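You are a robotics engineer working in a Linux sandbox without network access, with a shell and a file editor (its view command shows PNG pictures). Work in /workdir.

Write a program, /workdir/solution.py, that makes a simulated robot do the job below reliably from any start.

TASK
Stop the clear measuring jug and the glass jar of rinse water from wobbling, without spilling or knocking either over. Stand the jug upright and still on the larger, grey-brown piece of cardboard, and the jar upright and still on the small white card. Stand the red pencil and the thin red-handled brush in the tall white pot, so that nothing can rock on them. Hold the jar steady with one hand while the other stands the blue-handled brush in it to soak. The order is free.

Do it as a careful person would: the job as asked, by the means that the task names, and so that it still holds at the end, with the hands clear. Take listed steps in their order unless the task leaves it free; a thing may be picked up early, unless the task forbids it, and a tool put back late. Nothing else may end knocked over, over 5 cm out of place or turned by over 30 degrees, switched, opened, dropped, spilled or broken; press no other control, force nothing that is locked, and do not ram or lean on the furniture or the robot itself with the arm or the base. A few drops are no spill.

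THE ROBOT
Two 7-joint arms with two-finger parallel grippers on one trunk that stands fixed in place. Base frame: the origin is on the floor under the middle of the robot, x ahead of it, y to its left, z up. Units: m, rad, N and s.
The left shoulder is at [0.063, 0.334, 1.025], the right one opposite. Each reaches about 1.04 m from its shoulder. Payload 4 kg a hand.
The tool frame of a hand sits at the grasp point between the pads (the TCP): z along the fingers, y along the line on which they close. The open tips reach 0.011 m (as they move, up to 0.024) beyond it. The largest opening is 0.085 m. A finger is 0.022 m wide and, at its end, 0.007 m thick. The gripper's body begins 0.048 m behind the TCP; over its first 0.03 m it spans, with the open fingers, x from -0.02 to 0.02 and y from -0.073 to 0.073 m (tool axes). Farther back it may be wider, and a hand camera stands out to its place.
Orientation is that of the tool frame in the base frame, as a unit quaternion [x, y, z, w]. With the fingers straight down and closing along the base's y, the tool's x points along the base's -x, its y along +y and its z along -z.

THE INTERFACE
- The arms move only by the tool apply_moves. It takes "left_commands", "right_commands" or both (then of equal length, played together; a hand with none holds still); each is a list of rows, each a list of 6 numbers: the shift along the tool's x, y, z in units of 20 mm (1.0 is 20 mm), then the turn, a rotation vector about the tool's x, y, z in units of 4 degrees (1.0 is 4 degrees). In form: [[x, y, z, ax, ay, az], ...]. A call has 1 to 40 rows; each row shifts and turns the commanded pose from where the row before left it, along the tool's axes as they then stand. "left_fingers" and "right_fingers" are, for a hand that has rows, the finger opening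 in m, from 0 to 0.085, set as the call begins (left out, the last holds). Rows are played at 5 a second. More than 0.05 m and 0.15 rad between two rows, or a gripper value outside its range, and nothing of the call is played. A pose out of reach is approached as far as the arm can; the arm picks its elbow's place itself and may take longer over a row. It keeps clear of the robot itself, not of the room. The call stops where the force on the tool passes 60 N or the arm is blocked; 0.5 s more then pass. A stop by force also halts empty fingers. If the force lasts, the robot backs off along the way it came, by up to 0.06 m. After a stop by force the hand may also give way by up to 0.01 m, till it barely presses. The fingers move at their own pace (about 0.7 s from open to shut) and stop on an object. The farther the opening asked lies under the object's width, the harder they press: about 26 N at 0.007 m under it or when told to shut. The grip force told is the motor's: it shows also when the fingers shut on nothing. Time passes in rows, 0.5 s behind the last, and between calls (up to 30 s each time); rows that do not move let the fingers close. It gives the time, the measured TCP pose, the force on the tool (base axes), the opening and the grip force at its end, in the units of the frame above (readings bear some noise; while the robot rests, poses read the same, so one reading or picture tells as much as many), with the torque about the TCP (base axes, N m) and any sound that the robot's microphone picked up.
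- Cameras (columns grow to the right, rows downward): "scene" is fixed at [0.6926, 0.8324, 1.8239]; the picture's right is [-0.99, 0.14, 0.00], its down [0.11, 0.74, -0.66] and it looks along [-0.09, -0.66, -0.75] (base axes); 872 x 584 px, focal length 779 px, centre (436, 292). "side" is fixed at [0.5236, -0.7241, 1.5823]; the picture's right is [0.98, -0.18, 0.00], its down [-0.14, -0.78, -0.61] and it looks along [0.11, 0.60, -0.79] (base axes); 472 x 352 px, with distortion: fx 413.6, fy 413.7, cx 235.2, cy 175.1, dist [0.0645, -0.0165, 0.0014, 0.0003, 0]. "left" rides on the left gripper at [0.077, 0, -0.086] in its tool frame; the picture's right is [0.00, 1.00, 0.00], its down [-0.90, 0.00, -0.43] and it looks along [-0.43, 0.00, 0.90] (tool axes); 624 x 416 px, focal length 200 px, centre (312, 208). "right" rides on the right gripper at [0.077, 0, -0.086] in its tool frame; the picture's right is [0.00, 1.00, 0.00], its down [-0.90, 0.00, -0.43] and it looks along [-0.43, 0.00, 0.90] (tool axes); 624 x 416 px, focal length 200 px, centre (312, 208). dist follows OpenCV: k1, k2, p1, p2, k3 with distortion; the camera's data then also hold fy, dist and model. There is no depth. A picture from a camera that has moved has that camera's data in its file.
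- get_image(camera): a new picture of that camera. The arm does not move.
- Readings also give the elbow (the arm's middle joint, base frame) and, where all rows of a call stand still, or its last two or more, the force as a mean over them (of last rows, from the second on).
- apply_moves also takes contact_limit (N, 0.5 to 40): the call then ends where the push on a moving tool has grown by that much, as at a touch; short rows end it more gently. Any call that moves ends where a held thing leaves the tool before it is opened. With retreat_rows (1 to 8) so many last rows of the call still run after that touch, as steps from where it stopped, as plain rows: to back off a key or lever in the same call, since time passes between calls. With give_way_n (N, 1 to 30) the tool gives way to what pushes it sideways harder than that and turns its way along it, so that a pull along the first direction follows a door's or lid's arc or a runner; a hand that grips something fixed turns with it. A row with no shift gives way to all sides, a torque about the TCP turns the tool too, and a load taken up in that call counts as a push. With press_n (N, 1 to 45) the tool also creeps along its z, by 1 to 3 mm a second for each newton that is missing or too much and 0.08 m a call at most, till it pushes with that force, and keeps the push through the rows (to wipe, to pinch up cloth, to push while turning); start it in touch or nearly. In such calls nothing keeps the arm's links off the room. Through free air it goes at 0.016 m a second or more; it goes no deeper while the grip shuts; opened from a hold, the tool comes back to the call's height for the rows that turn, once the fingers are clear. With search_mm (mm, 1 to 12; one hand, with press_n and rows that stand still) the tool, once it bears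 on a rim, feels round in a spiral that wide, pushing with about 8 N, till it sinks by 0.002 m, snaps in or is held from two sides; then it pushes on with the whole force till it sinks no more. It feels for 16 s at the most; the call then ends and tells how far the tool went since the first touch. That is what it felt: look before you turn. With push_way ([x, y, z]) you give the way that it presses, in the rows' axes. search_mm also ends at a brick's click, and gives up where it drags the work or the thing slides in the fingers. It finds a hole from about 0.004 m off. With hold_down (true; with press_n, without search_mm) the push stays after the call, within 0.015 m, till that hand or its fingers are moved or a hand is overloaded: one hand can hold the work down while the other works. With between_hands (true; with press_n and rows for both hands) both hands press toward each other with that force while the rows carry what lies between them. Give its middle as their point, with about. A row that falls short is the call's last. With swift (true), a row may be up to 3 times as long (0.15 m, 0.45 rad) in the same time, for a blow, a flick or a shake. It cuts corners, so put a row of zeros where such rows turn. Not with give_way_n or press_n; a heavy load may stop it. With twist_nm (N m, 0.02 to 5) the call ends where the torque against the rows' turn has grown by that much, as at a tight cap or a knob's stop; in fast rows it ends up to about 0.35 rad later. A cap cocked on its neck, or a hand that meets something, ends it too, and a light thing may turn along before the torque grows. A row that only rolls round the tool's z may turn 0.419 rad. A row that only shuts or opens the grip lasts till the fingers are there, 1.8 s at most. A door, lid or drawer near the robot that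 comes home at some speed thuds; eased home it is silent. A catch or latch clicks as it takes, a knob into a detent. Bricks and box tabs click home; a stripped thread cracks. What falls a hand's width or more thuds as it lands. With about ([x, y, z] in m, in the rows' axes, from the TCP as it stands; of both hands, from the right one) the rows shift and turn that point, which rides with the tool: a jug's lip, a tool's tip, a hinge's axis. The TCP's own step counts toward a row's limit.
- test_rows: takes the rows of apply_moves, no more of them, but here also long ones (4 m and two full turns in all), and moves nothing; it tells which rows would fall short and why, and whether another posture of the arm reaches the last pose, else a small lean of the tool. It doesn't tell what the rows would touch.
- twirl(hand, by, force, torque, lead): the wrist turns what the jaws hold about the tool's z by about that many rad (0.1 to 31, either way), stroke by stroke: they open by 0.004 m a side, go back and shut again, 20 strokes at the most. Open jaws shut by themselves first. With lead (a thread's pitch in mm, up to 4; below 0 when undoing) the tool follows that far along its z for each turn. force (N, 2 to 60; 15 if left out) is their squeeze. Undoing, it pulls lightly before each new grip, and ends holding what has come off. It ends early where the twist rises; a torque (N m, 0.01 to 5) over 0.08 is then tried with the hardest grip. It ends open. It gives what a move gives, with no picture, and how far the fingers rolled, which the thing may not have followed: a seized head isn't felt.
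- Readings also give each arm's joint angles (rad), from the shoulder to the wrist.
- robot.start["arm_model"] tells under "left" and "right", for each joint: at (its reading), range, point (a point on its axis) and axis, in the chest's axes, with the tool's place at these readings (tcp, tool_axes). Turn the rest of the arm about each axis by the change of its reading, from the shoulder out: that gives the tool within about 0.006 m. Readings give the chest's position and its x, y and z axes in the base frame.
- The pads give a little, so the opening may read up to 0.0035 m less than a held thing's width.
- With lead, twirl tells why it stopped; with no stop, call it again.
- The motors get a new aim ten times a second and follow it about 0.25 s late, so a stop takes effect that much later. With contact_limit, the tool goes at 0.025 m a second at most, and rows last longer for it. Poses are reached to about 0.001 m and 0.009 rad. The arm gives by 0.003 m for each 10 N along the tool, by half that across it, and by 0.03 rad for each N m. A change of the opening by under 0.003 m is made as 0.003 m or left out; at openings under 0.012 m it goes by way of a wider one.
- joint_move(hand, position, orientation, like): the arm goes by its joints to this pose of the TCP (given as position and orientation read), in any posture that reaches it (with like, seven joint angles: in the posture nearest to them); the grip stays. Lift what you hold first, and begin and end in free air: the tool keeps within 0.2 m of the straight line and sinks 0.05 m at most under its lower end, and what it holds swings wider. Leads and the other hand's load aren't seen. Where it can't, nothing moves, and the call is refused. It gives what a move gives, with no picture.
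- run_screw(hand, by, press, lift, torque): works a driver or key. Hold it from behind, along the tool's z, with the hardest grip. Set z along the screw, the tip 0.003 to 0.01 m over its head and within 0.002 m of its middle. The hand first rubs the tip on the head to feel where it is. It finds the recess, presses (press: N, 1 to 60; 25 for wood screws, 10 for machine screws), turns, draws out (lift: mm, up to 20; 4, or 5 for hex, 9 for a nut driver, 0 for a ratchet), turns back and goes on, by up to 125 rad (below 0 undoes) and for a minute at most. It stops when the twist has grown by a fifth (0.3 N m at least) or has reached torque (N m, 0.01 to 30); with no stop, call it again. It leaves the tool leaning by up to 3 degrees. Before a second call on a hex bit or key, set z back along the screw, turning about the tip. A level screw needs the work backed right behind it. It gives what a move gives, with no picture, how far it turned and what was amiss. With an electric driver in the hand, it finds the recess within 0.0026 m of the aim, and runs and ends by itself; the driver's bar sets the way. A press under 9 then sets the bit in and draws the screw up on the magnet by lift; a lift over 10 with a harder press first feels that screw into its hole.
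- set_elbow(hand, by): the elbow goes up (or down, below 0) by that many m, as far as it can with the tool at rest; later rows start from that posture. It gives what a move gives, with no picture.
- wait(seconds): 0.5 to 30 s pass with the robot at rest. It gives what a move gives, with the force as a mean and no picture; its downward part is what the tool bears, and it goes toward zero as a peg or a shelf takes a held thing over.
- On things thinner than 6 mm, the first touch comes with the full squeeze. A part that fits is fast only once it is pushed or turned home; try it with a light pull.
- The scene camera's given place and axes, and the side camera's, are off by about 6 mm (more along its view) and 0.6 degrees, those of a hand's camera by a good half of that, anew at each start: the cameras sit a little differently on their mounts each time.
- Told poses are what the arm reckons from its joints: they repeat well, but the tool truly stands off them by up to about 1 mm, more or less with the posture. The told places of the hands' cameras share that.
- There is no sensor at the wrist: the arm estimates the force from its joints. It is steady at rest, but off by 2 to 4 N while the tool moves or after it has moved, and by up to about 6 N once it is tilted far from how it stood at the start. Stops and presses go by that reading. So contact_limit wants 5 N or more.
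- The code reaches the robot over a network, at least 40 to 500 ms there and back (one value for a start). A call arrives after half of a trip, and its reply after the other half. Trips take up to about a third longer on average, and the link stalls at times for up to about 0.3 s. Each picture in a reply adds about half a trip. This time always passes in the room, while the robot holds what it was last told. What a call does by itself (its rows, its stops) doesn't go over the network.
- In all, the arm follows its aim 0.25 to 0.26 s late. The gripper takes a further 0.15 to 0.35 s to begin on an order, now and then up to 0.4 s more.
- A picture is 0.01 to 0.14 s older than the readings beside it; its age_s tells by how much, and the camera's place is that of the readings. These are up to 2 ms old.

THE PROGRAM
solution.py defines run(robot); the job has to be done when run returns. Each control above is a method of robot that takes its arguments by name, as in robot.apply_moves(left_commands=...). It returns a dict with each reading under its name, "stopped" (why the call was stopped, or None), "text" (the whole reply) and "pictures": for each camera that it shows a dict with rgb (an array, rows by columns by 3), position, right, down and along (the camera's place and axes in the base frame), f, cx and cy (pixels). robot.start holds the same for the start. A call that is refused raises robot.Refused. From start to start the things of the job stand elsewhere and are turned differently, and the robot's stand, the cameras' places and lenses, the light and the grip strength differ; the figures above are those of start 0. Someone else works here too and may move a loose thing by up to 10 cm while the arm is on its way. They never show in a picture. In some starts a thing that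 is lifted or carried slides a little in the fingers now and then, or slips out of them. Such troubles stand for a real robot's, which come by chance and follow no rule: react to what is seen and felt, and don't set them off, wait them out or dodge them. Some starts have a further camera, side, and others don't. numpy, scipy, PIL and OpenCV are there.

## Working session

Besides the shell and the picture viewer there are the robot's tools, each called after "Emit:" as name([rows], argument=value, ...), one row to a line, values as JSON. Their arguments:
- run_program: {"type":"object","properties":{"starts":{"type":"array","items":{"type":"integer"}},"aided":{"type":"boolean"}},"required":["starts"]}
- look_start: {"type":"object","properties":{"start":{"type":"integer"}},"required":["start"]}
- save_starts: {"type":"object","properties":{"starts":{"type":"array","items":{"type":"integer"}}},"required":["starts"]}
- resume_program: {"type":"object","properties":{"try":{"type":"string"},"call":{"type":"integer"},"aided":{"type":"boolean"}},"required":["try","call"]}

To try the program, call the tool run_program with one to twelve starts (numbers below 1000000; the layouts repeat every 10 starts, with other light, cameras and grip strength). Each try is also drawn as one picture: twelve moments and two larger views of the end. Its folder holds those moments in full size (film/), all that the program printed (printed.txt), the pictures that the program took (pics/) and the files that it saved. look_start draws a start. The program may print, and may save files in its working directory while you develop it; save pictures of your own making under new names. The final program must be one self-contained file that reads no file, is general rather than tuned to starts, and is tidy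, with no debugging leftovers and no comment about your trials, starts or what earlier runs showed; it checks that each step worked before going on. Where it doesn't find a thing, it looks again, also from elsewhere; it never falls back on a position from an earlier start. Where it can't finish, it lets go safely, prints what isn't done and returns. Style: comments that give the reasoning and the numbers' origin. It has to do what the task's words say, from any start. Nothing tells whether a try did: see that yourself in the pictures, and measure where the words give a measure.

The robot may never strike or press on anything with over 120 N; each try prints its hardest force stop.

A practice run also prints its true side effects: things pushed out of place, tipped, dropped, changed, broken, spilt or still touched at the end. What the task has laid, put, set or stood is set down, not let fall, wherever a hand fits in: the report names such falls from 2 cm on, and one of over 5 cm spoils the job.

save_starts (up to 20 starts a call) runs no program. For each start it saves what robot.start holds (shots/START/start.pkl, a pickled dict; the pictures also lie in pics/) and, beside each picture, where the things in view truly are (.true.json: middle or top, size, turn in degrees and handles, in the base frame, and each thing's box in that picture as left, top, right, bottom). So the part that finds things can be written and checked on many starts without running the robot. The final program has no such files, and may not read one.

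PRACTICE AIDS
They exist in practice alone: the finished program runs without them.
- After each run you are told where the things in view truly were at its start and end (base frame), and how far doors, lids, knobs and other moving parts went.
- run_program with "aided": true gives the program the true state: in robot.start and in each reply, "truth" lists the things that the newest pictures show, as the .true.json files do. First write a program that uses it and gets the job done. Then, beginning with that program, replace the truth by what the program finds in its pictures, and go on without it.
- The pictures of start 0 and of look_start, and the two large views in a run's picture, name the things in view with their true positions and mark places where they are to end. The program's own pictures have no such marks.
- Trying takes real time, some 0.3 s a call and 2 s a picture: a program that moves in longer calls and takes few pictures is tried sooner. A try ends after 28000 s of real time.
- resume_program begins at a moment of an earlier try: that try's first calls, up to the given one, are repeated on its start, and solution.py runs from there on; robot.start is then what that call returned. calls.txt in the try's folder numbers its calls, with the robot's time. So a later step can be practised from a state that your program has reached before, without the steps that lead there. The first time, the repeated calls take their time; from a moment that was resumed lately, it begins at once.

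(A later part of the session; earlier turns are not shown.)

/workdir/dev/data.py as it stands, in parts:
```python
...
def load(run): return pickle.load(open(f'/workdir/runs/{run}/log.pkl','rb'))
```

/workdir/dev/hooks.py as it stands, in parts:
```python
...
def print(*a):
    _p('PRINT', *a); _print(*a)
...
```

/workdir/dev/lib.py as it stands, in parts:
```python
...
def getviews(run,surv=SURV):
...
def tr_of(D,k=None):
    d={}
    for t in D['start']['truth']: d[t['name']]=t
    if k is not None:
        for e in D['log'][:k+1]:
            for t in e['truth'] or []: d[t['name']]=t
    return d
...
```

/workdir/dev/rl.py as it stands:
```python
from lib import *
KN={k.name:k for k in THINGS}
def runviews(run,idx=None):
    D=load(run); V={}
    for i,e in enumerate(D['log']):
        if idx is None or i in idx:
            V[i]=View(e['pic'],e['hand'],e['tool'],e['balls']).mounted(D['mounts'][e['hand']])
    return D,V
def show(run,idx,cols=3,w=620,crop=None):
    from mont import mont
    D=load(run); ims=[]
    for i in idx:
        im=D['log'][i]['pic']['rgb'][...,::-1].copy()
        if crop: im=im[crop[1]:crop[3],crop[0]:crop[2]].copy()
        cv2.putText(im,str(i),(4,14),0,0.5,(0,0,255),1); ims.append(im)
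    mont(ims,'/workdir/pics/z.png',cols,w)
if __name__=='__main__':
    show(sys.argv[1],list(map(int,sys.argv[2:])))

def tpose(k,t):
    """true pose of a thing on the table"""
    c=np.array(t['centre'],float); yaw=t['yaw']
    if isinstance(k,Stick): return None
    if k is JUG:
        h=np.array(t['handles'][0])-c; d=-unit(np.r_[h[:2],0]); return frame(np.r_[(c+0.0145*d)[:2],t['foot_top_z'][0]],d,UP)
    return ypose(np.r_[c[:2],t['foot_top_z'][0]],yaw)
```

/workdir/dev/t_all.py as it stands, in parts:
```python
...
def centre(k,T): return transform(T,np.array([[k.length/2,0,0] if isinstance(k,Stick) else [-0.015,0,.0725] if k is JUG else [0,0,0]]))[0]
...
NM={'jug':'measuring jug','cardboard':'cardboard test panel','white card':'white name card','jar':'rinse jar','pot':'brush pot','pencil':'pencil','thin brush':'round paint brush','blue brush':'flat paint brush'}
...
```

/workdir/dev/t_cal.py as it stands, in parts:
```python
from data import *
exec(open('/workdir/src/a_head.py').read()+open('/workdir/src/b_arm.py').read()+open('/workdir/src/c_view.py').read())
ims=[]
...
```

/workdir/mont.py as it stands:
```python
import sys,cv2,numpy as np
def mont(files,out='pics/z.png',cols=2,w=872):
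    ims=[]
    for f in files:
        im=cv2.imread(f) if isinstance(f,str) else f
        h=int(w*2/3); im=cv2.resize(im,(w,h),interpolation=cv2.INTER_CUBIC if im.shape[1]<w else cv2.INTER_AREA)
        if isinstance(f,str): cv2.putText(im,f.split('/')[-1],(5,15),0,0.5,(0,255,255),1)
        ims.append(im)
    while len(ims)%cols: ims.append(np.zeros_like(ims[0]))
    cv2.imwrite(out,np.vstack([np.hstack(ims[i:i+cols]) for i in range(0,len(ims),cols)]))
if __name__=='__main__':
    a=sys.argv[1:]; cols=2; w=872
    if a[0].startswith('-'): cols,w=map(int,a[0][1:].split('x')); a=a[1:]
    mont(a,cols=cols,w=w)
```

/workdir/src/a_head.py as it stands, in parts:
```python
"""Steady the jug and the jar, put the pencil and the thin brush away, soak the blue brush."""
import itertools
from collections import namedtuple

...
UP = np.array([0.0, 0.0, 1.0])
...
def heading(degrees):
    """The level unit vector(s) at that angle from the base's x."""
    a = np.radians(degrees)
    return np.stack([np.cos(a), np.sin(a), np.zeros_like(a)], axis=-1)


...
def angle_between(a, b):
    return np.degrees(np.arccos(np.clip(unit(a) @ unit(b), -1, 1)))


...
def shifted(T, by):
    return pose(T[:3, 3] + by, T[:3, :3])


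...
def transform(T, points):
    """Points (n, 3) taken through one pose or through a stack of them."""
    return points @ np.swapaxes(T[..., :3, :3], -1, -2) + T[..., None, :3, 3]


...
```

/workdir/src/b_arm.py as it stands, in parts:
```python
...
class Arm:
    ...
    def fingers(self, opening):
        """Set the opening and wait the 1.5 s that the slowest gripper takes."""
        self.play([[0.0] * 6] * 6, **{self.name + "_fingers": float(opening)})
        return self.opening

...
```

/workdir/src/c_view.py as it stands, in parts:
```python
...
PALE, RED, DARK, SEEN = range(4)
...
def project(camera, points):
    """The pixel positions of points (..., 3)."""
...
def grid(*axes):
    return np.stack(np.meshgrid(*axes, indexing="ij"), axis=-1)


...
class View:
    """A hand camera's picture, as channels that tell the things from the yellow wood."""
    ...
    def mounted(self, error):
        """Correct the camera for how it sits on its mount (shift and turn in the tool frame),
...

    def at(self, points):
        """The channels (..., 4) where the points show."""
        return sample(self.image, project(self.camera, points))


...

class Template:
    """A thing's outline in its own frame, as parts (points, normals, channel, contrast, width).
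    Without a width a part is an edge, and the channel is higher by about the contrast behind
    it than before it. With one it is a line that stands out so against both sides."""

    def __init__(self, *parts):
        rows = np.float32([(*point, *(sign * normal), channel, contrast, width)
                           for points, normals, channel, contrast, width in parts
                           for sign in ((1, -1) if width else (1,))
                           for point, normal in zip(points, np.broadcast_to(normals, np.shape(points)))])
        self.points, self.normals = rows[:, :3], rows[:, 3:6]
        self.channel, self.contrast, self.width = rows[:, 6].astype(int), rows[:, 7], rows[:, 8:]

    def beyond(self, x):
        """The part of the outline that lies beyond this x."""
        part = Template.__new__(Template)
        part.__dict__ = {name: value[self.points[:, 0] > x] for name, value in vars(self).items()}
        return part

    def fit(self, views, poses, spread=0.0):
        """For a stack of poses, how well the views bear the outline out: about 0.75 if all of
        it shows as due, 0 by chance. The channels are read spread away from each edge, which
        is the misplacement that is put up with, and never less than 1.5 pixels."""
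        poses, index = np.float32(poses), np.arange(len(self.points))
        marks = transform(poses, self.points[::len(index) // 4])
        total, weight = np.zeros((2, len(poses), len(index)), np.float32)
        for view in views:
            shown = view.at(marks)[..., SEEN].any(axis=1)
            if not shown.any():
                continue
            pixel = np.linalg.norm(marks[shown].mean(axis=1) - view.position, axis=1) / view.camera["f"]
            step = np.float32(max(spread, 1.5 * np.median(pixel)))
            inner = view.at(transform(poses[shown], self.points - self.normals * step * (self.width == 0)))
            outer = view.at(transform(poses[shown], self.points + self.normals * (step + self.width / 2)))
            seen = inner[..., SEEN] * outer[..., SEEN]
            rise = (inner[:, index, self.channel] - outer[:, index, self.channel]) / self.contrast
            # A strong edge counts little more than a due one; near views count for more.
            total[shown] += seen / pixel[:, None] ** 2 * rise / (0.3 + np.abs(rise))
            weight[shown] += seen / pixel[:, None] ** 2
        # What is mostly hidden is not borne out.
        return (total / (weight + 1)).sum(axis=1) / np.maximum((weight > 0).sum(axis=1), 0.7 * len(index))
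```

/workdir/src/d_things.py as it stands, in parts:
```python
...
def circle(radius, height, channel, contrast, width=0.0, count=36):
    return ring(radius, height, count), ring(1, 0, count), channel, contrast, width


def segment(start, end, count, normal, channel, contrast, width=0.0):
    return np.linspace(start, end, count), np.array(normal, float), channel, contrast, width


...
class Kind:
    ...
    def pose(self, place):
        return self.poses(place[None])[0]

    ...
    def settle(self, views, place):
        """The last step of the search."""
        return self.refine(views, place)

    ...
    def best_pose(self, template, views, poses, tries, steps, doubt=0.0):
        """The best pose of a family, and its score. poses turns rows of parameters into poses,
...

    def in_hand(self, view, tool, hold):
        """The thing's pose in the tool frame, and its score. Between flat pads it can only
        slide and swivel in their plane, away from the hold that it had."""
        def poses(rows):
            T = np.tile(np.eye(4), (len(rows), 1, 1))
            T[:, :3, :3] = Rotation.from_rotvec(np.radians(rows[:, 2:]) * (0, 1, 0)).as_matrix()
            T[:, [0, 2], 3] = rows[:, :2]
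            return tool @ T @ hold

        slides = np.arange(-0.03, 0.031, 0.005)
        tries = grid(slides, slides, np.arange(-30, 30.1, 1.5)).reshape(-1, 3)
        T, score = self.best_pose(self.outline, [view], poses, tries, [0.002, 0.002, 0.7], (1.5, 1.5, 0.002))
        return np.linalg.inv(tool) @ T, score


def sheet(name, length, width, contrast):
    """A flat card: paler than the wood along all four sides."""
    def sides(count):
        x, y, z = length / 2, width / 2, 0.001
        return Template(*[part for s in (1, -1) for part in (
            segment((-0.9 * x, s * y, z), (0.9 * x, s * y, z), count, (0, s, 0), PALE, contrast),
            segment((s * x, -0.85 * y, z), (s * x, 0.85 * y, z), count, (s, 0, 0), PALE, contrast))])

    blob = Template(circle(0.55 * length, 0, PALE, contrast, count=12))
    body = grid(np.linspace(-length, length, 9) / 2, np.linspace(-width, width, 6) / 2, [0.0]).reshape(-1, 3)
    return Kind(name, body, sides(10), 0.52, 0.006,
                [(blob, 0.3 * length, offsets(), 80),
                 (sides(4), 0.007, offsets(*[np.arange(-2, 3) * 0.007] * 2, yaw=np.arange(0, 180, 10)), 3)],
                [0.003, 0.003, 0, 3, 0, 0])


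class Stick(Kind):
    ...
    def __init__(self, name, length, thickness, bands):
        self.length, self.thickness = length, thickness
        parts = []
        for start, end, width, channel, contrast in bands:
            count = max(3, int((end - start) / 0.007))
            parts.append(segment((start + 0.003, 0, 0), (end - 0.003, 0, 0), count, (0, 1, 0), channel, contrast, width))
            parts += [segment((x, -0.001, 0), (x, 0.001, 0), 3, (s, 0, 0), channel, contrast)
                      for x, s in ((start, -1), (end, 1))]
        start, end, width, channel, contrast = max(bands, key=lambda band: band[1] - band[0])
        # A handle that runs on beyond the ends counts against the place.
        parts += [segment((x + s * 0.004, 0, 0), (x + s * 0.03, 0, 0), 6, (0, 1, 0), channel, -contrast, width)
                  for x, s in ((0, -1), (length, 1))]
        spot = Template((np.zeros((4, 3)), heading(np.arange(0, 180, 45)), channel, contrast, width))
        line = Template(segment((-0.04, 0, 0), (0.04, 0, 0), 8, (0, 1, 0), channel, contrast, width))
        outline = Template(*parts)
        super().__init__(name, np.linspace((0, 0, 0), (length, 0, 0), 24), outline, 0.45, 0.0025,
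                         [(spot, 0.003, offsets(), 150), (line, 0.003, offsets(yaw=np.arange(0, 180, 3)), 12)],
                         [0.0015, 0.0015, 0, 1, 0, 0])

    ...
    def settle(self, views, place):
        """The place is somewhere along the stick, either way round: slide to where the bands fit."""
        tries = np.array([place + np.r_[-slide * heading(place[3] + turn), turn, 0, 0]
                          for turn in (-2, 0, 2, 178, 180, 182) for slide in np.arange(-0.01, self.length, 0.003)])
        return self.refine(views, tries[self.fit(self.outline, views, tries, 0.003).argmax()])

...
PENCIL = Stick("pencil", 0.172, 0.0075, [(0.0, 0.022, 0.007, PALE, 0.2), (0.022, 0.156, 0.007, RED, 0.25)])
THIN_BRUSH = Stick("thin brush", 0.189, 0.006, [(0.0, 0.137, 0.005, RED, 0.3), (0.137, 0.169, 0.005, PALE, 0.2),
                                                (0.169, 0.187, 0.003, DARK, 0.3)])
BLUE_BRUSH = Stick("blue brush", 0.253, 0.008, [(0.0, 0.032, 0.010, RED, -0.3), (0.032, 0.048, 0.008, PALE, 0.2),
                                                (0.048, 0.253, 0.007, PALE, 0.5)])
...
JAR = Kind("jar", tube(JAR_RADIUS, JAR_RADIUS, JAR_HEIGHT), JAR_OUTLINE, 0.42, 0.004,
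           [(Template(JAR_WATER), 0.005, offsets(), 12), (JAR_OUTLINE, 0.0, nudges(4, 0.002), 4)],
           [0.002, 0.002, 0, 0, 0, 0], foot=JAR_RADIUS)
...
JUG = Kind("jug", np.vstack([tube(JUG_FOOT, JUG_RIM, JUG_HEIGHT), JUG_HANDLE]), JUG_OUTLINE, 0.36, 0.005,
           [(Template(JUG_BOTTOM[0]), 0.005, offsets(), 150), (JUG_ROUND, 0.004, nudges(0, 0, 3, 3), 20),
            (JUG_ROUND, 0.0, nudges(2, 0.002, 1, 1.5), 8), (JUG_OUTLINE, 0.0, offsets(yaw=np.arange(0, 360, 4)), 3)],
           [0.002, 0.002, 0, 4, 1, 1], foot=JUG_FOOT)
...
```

```bash
cd /workdir && python3 - <<'E'
p='src/c_view.py'; s=open(p).read()
a=s.index('class Template:')
s=s[:a]+'''class Template:
    """A thing's outline in its own frame, as parts (points, normals, channel, contrast, width).
    Without a width a part is an edge, and the channel is higher by about the contrast behind
    it than before it. With one it is a line that stands out so against both sides. The absent
    parts count against the thing where they show."""

    def __init__(self, *parts, absent=()):
        rows = np.float32([(*point, *(side * normal), channel, sign * contrast, width, sign)
                           for sign, group in ((1, parts), (-1, absent))
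                           for points, normals, channel, contrast, width in group
                           for side in ((1, -1) if width else (1,))
                           for point, normal in zip(points, np.broadcast_to(normals, np.shape(points)))])
        self.points, self.normals, self.channel = rows[:, :3], rows[:, 3:6], rows[:, 6].astype(int)
        self.contrast, self.width, self.due = rows[:, 7], rows[:, 8:9], rows[:, 9] > 0

    def beyond(self, x):
        """The part of the outline that lies beyond this x."""
        part = Template.__new__(Template)
        part.__dict__ = {name: value[self.points[:, 0] > x] for name, value in vars(self).items()}
        return part

    def fit(self, views, poses, spread=0.0):
        """For a stack of poses, how well the views bear the outline out: about 0.75 if all of
        it shows as due, 0 by chance. The channels are read spread away from each edge, which
        is the misplacement that is put up with, and never less than 1.5 pixels."""
        poses, index = np.float32(poses), np.arange(len(self.points))
        marks = transform(poses, self.points[::len(index) // 4])
        total, weight = np.zeros((2, len(poses), len(index)), np.float32)
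        for view in views:
            shown = view.at(marks)[..., SEEN].any(axis=1)
            if not shown.any():
                continue
            pixel = np.linalg.norm(marks[shown].mean(axis=1) - view.position, axis=1) / view.camera["f"]
            step = np.float32(max(spread, 1.5 * np.median(pixel)))
            inner = view.at(transform(poses[shown], self.points - self.normals * step * (self.width == 0)))
            outer = view.at(transform(poses[shown], self.points + self.normals * (step + self.width / 2)))
            rise = (inner[:, index, self.channel] - outer[:, index, self.channel]) / self.contrast
            # Near views count for more; a strong edge counts little more than a due one.
            seen = inner[..., SEEN] * outer[..., SEEN] / pixel[:, None] ** 2
            total[shown] += seen * rise / (0.3 + np.abs(rise))
            weight[shown] += seen
        # What no view shows is given part of the benefit of the doubt.
        return (total / (weight + 1)).sum(axis=1) / np.where(weight > 0, 1, 0.35)[:, self.due].sum(axis=1)
'''
s=s.replace('''    def at(self, points):''','''    def unmasked(self):
        """For a vessel in the camera's own hand, which stands in front of the fingers."""
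        view = copy.copy(self)
        view.image = np.dstack([self.image[..., :SEEN], np.ones_like(self.image[..., SEEN])])
        return view

    def at(self, points):''')
open(p,'w').write(s)
p='src/a_head.py'; s=open(p).read(); s=s.replace('import itertools\n','import copy\nimport itertools\n'); open(p,'w').write(s)
p='src/d_things.py'; s=open(p).read()
a=s.index("        # A handle that runs on beyond"); b=s.index("        spot = Template((np.zeros")
s=s[:a]+s[b:]
s=s.replace("        outline = Template(*parts)\n","""        outline = Template(*parts, absent=[   # the handle must not run on beyond the ends
            segment((x + s * 0.004, 0, 0), (x + s * 0.03, 0, 0), 5, (0, 1, 0), channel, contrast, width)
            for x, s in ((0, -1), (length, 1))])
""")
open(p,'w').write(s)
E
cd dev; cat > t_twin.py <<'E'
from t_all import *
def twin(V,table,tr):
    out=[]
    for k in (PENCIL,THIN_BRUSH,BLUE_BRUSH):
        t=tr.get(k.name) or tr.get(NM[k.name])
        if t is None or t['centre'][2]>.77: out.append('-'); continue
        p=np.r_[t['centre'][:2],table+k.thickness/2,t['yaw'],0,0]
        r={q:q.settle(V,p) for q in ((PENCIL,THIN_BRUSH) if k is not BLUE_BRUSH else (k,))}
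        e=(centre(k,k.pose(r[k][0]))-t['centre'])@heading(t['yaw'])*1000
        if k is BLUE_BRUSH: out.append(f'B {r[k][1]:.2f}({e:.0f})'); continue
        head=THIN_BRUSH.fit(THIN_BRUSH.outline.beyond(0.163),V,r[THIN_BRUSH][0][None])[0]
        out.append(f"{k.name[0]} {r[PENCIL][1]:.2f} {r[THIN_BRUSH][1]:.2f} h{head:.2f}({e:.0f})")
    return ' | '.join(out)
for s in range(10):
    D,V,table,_=getviews(f'006_start{s}'); print(s,twin([V[i] for i in SURV],table,tr_of(D)))
for run,S in (('008_start3',[range(16,24),range(30,38),[38],[41],[50]]),('008_start9',[range(25,33),[33],[37],[38],[42],[44]]),('008_start8',[[22]])):
    D=load(run)
    for v in S:
        V=[View(e['pic'],e['hand'],e['tool'],e['balls']).mounted(D['mounts'][e['hand']]) for e in (D['log'][i] for i in v)]
        print(run,v,twin(V,D['table'],D['log'][v[-1]]['truth']))
E
cat > t_hand.py <<'E'
from t_all import *
import re
np.set_printoptions(linewidth=200,precision=1,suppress=True)
for run in sys.argv[1:]:
    D=load(run)
    for i,e in enumerate(D['log']):
        if e['hand'] in e['held'] and e['held'][e['hand']][0] in ('jar','jug'):
            n,hold,tool=e['held'][e['hand']]; k=KN[n]; t=e['truth'][n]
            v=View(e['pic'],e['hand'],e['tool'],e['balls']).mounted(D['mounts'][e['hand']]).unmasked(); out=[]
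            for dz in (0,.016):
                h0=np.linalg.inv(tool)@shifted(tool@hold,dz*UP)
                h,s=k.in_hand(v,tool,h0); T=tool@h
                c=transform(T,np.array([[-.0145,0,.0725] if k is JUG else [0,0,.0425]]))[0]
                out.append(f"{s:.2f} {(c-t['centre'])*1000} tilt {angle_between(T[:3,2],UP):.0f}")
            print(run,i,n,'true tilt',t['tilt'],*out)
E
(python3 t_twin.py > /tmp/a.txt &  python3 t_hand.py 008_start0 008_start3 008_start8 008_start9 > /tmp/b.txt; wait); cat /tmp/a.txt /tmp/b.txt
```

```text
0 p 0.69 0.48 h0.00(4) | t 0.65 0.68 h0.71(2) | B 0.71(-1)
1 p 0.69 0.53 h0.20(-1) | t 0.67 0.69 h0.75(-5) | B 0.70(-1)
2 p 0.70 0.48 h-0.01(3) | t 0.66 0.69 h0.77(0) | B 0.72(-2)
3 p 0.71 0.50 h-0.01(0) | t 0.67 0.73 h0.79(-2) | B 0.69(-3)
4 p 0.68 0.49 h0.09(2) | t 0.61 0.65 h0.74(-1) | B 0.69(-2)
5 p 0.69 0.49 h0.03(3) | t 0.67 0.68 h0.74(0) | B 0.70(-4)
6 p 0.68 0.47 h0.00(2) | t 0.66 0.69 h0.76(-1) | B 0.69(-3)
7 p 0.65 0.45 h-0.05(1) | t 0.67 0.69 h0.76(-2) | B 0.72(-3)
8 p 0.69 0.50 h0.10(1) | t 0.61 0.63 h0.71(-2) | B 0.71(-3)
9 p 0.69 0.51 h0.15(1) | t 0.63 0.64 h0.68(-2) | B 0.69(-2)
008_start3 range(16, 24) p 0.84 0.62 h0.05(0) | t 0.66 0.73 h0.80(-1) | B 0.71(-3)
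008_start3 range(30, 38) p 0.84 0.63 h0.08(0) | t 0.77 0.83 h0.85(-1) | B 0.71(-3)
008_start3 [38] p 0.77 0.57 h0.00(-1) | t 0.04 0.08 h0.17(-79) | B 0.71(-4)
008_start3 [41] p 0.48 0.29 h0.07(1) | t 0.00 0.03 h0.00(-105) | B 0.70(-2)
008_start3 [50] p 0.08 0.15 h0.29(70) | t 0.80 0.84 h0.80(-3) | B 0.11(-137)
008_start9 range(25, 33) p 0.83 0.65 h0.24(1) | t 0.74 0.76 h0.81(-2) | B 0.73(-4)
008_start9 [33] p 0.88 0.68 h0.12(1) | t 0.73 0.63 h0.00(-0) | B 0.38(-3)
008_start9 [37] - | t 0.88 0.86 h0.86(-1) | B 0.08(-134)
008_start9 [38] - | t 0.82 0.81 h0.73(-3) | B 0.57(34)
008_start9 [42] - | - | B 0.72(-5)
008_start9 [44] - | - | B 0.75(-3)
008_start8 [22] p 0.87 0.71 h0.00(0) | t 0.30 0.19 h0.50(1) | B 0.76(-1)
008_start0 12 jug true tilt 1 0.40 [ 1.7  4.9 -2.4] tilt 4 0.30 [ 2.8  1.8 -4.5] tilt 2
008_start0 13 jug true tilt 1 0.36 [ 1.6  0.9 -3.2] tilt 0 0.32 [ 2.8  1.5 -4.1] tilt 1
008_start0 18 jar true tilt 0 0.31 [-2.9  1.5 -7.5] tilt 1 0.26 [ 1.4  3.1 10.3] tilt 4
008_start0 19 jar true tilt 3 0.29 [-3.4  0.8 -8.6] tilt 0 0.31 [-3.8  0.7 -8.4] tilt 0
008_start0 20 jar true tilt 3 0.37 [-3.3  1.  -7.1] tilt 0 0.38 [-3.2  1.1 -7.2] tilt 0
008_start3 12 jug true tilt 1 0.38 [-1.2  1.7 -1.5] tilt 2 0.34 [-2.3  1.9 -2.8] tilt 2
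008_start3 13 jug true tilt 2 0.37 [-0.  -2.5 -1.3] tilt 1 0.32 [-1.3  0.8 -1.4] tilt 2
008_start3 26 jar true tilt 0 0.53 [-2.1 -0.3  1.5] tilt 1 0.53 [ 0.1 -0.7 -0.3] tilt 2
008_start3 27 jar true tilt 6 0.66 [ 0.7 -1.  -0.8] tilt 3 0.62 [ 0.7 -1.  -1. ] tilt 3
008_start8 12 jug true tilt 1 0.38 [ 0.4  1.2 -1.1] tilt 1 0.32 [-0.8  2.8 -1.9] tilt 2
008_start8 13 jug true tilt 1 0.37 [-0.8  2.5  2.1] tilt 2 0.22 [-4.7  4.8  4.7] tilt 6
008_start8 18 jar true tilt 0 0.64 [-1.  -0.8  1.5] tilt 2 0.61 [-1.3 -0.8  1.6] tilt 3
008_start8 19 jar true tilt 3 0.50 [-1.1 -1.1 -0.4] tilt 1 0.47 [-1.4 -1.2 -0.4] tilt 1
008_start9 12 jug true tilt 0 0.29 [-0.1  3.2 -2.7] tilt 2 0.25 [-1.2  0.2 -3.7] tilt 3
008_start9 13 jug true tilt 1 0.30 [-0.8  6.8 -0.1] tilt 4 0.24 [ -3.5  13.8 -17.8] tilt 4
008_start9 18 jar true tilt 0 0.57 [ 0.3  1.  -0.9] tilt 2 0.50 [ 0.5  1.  -0.7] tilt 2
008_start9 19 jar true tilt 0 0.59 [-0.1  0.9 -0.5] tilt 3 0.55 [ 0.9  1.  -0.2] tilt 1
008_start9 20 jar true tilt 1 0.73 [ 0.4  0.5 -1.2] tilt 1 0.72 [ 0.4  0.3 -1.1] tilt 1
```

```bash
cd /workdir && python3 - <<'E'
p='src/c_view.py'; s=open(p).read()
s=s.replace("max(spread, 1.5 * np.median(pixel))","max(spread, 0.0012, 1.5 * np.median(pixel))").replace("never less than 1.5 pixels.","never less than 1.2 mm or 1.5 pixels.")
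open(p,'w').write(s)
p='src/d_things.py'; s=open(p).read()
a=s.index("    def in_hand("); b=s.index("def sheet(")
s=s[:a]+'''    def in_hand(self, view, tool, hold):
        """The thing's pose in the tool frame, and its score. Between flat pads it can only
        slide and swivel in their plane; a little shift across allows for the camera's error."""
        def poses(rows):
            T = np.tile(np.eye(4), (len(rows), 1, 1))
            T[:, :3, :3] = Rotation.from_rotvec(np.radians(rows[:, 3:]) * (0, 1, 0)).as_matrix()
            T[:, :3, 3] = rows[:, :3]
            return tool @ T @ hold

        slides = np.arange(-0.03, 0.031, 0.005)
        tries = grid(slides, [0], slides, np.arange(-30, 30.1, 1.5)).reshape(-1, 4)
        T, score = self.best_pose(self.outline, [view], poses, tries, [0.002, 0.001, 0.002, 0.7], (1.5, 15, 1.5, 0.003))
        return np.linalg.inv(tool) @ T, score


'''+s[b:]
s=s.replace("outline, 0.45, 0.0025","outline, 0.52, 0.0025")
open(p,'w').write(s)
E
cd dev; python3 t_hand.py 008_start0 008_start3 008_start8 008_start9
```

```text
008_start0 12 jug true tilt 1 0.42 [ 0.7 -0.6 -3. ] tilt 1 0.38 [ 0.8 -0.5 -3. ] tilt 1
008_start0 13 jug true tilt 1 0.39 [ 1.2  0.3 -3.4] tilt 0 0.34 [ 1.3  0.3 -3.5] tilt 0
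008_start0 18 jar true tilt 0 0.35 [-4.   1.  -6.5] tilt 1 0.30 [ 1.9  2.8 10. ] tilt 3
008_start0 19 jar true tilt 3 0.32 [-3.5  1.  -8.8] tilt 0 0.34 [-3.1  1.  -8.2] tilt 0
008_start0 20 jar true tilt 3 0.40 [-3.4  1.  -7.9] tilt 1 0.41 [-3.3  1.1 -7.8] tilt 1
008_start3 12 jug true tilt 1 0.38 [-0.9  1.6 -1.2] tilt 1 0.35 [-2.  -1.3 -3. ] tilt 0
008_start3 13 jug true tilt 2 0.37 [ 0.1 -2.6 -1.3] tilt 1 0.32 [-1.5  0.8 -1.6] tilt 2
008_start3 26 jar true tilt 0 0.70 [-2.   0.7  1.6] tilt 0 0.70 [-0.   0.4 -0.3] tilt 1
008_start3 27 jar true tilt 6 0.77 [ 0.4  0.1 -0.1] tilt 3 0.75 [0.4 0.1 0. ] tilt 3
008_start8 12 jug true tilt 1 0.35 [ 1.5  0.4 -0.3] tilt 1 0.35 [ 0.2  1.7 -1.4] tilt 1
008_start8 13 jug true tilt 1 0.37 [-0.8  2.5  2.1] tilt 2 0.34 [-1.1  2.6  2. ] tilt 2
008_start8 18 jar true tilt 0 0.72 [-1.5 -0.1  0.6] tilt 3 0.68 [-1.3 -0.2  0.9] tilt 3
008_start8 19 jar true tilt 3 0.78 [-1.5 -0.2  0.3] tilt 0 0.75 [-1.5 -0.2  0.4] tilt 0
008_start9 12 jug true tilt 0 0.32 [-0.9  7.1 -1.5] tilt 4 0.31 [-1.2  7.2 -1.8] tilt 4
008_start9 13 jug true tilt 1 0.32 [-0.4  6.8 -0.2] tilt 4 0.24 [ -3.5  13.8 -17.8] tilt 4
008_start9 18 jar true tilt 0 0.65 [1.4 2.1 0.6] tilt 1 0.62 [1.2 2.1 0.7] tilt 2
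008_start9 19 jar true tilt 0 0.62 [1.3 2.1 0.9] tilt 2 0.63 [1.2 1.9 0.9] tilt 2
008_start9 20 jar true tilt 1 0.72 [-0.1  0.3 -1.7] tilt 1 0.73 [-0.1  0.3 -1.6] tilt 1
```

```bash
cd /workdir/dev; python3 - <<'E'
from t_all import *
from mont import mont
np.set_printoptions(linewidth=200,precision=1,suppress=True)
ims=[]
for run,i in (('008_start0',18),('008_start0',20),('008_start9',13),('008_start3',13)):
    D=load(run); e=D['log'][i]; n,hold,tool=e['held'][e['hand']]; k=KN[n]; print(D['mounts'][e['hand']]*1000, hold[:3,3]*1000)
    v=View(e['pic'],e['hand'],e['tool'],e['balls']).mounted(D['mounts'][e['hand']]).unmasked()
    h,s=k.in_hand(v,tool,hold); im=cv2.resize(v.picture['rgb'][...,::-1],None,fx=2,fy=2,interpolation=cv2.INTER_CUBIC)
    for T,c in ((tool@h,(0,0,255)),(tpose(k,e['truth'][n]),(255,255,0))):
        for x,y in project(v.camera,transform(T,k.outline.points))*2+.5: cv2.circle(im,(int(round(x)),int(round(y))),1,c,-1)
    ims.append(im[300:720,400:850] if k is JAR else im[100:720,400:1064])
mont(ims,'../pics/z.png',4,460)
E
```

```text
[-0.1  4.5  0.7  1.5 -0.9  6.3] [-28.6   0.2  48.4]
[-0.1  4.5  0.7  1.5 -0.9  6.3] [-40.4   0.2  62.8]
[-3.1 -0.3  0.4 -1.1 -2.4  2.3] [ -4.   47.8 136.1]
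[ 4.1 -3.6 -4.6  1.9 -6.4 -4.5] [  0.2  47.7 137.6]
```

View /workdir/pics/z.png

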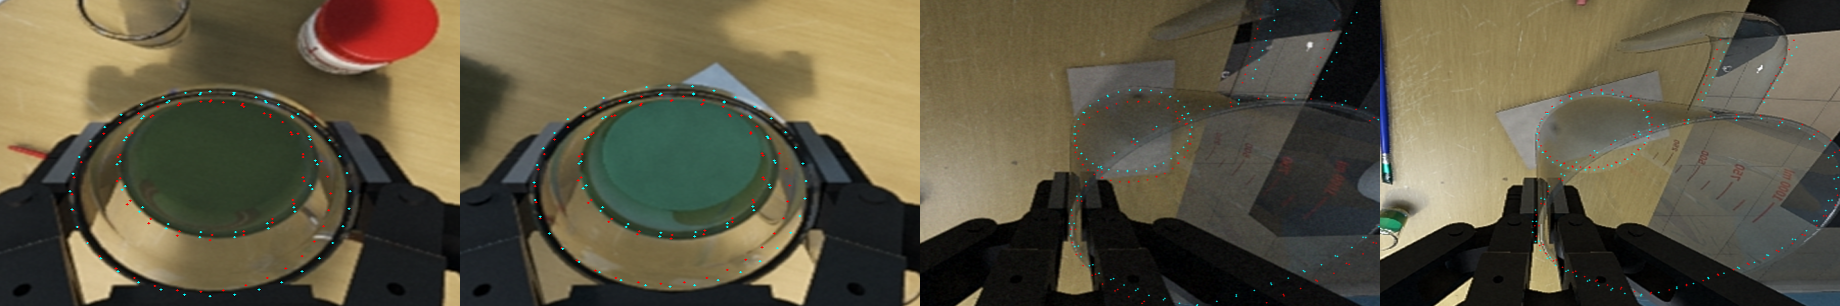

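```bash
cd /workdir && sed -i 's/tries = grid(slides, \[0\], slides,/tries = grid(slides, (-0.002, 0, 0.002), slides,/; s/(1.5, 15, 1.5, 0.003)/(1.5, 10, 1.5, 0.003)/; s/slides = np.arange(-0.03, 0.031, 0.005)/slides = np.arange(-0.028, 0.029, 0.004)/' src/d_things.py; cd dev; time python3 t_hand.py 008_start0 008_start9
```

```text
008_start0 12 jug true tilt 1 0.42 [ 0.7 -0.6 -3. ] tilt 1 0.38 [ 0.8 -0.5 -3. ] tilt 1
008_start0 13 jug true tilt 1 0.39 [ 1.2  0.3 -3.4] tilt 0 0.35 [ 1.3  0.4 -3.5] tilt 0
008_start0 18 jar true tilt 0 0.68 [-1.8 -1.1 -1.3] tilt 4 0.66 [-1.7 -1.  -1.4] tilt 3
008_start0 19 jar true tilt 3 0.67 [-1.8 -1.4 -2.2] tilt 1 0.70 [-2.  -1.4 -2.4] tilt 1
008_start0 20 jar true tilt 3 0.69 [-1.7 -1.4 -2.5] tilt 1 0.72 [-1.9 -1.3 -2.2] tilt 0
008_start9 12 jug true tilt 0 0.31 [ 0.8  2.1 -2.1] tilt 1 0.26 [-0.6 -0.9 -3.8] tilt 3
008_start9 13 jug true tilt 1 0.32 [-0.3  6.7  0.1] tilt 4 0.24 [ -4.5  12.3 -16.1] tilt 4
008_start9 18 jar true tilt 0 0.66 [1.4 2.1 0.6] tilt 1 0.61 [1.5 2.2 0.6] tilt 1
008_start9 19 jar true tilt 0 0.63 [1.3 2.  0.9] tilt 2 0.64 [1.2 1.9 0.9] tilt 2
008_start9 20 jar true tilt 1 0.72 [ 0.6  0.6 -1.2] tilt 0 0.73 [-0.1  0.3 -1.6] tilt 1
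real	0m11.415s
user	0m15.746s
sys	0m1.972s
```

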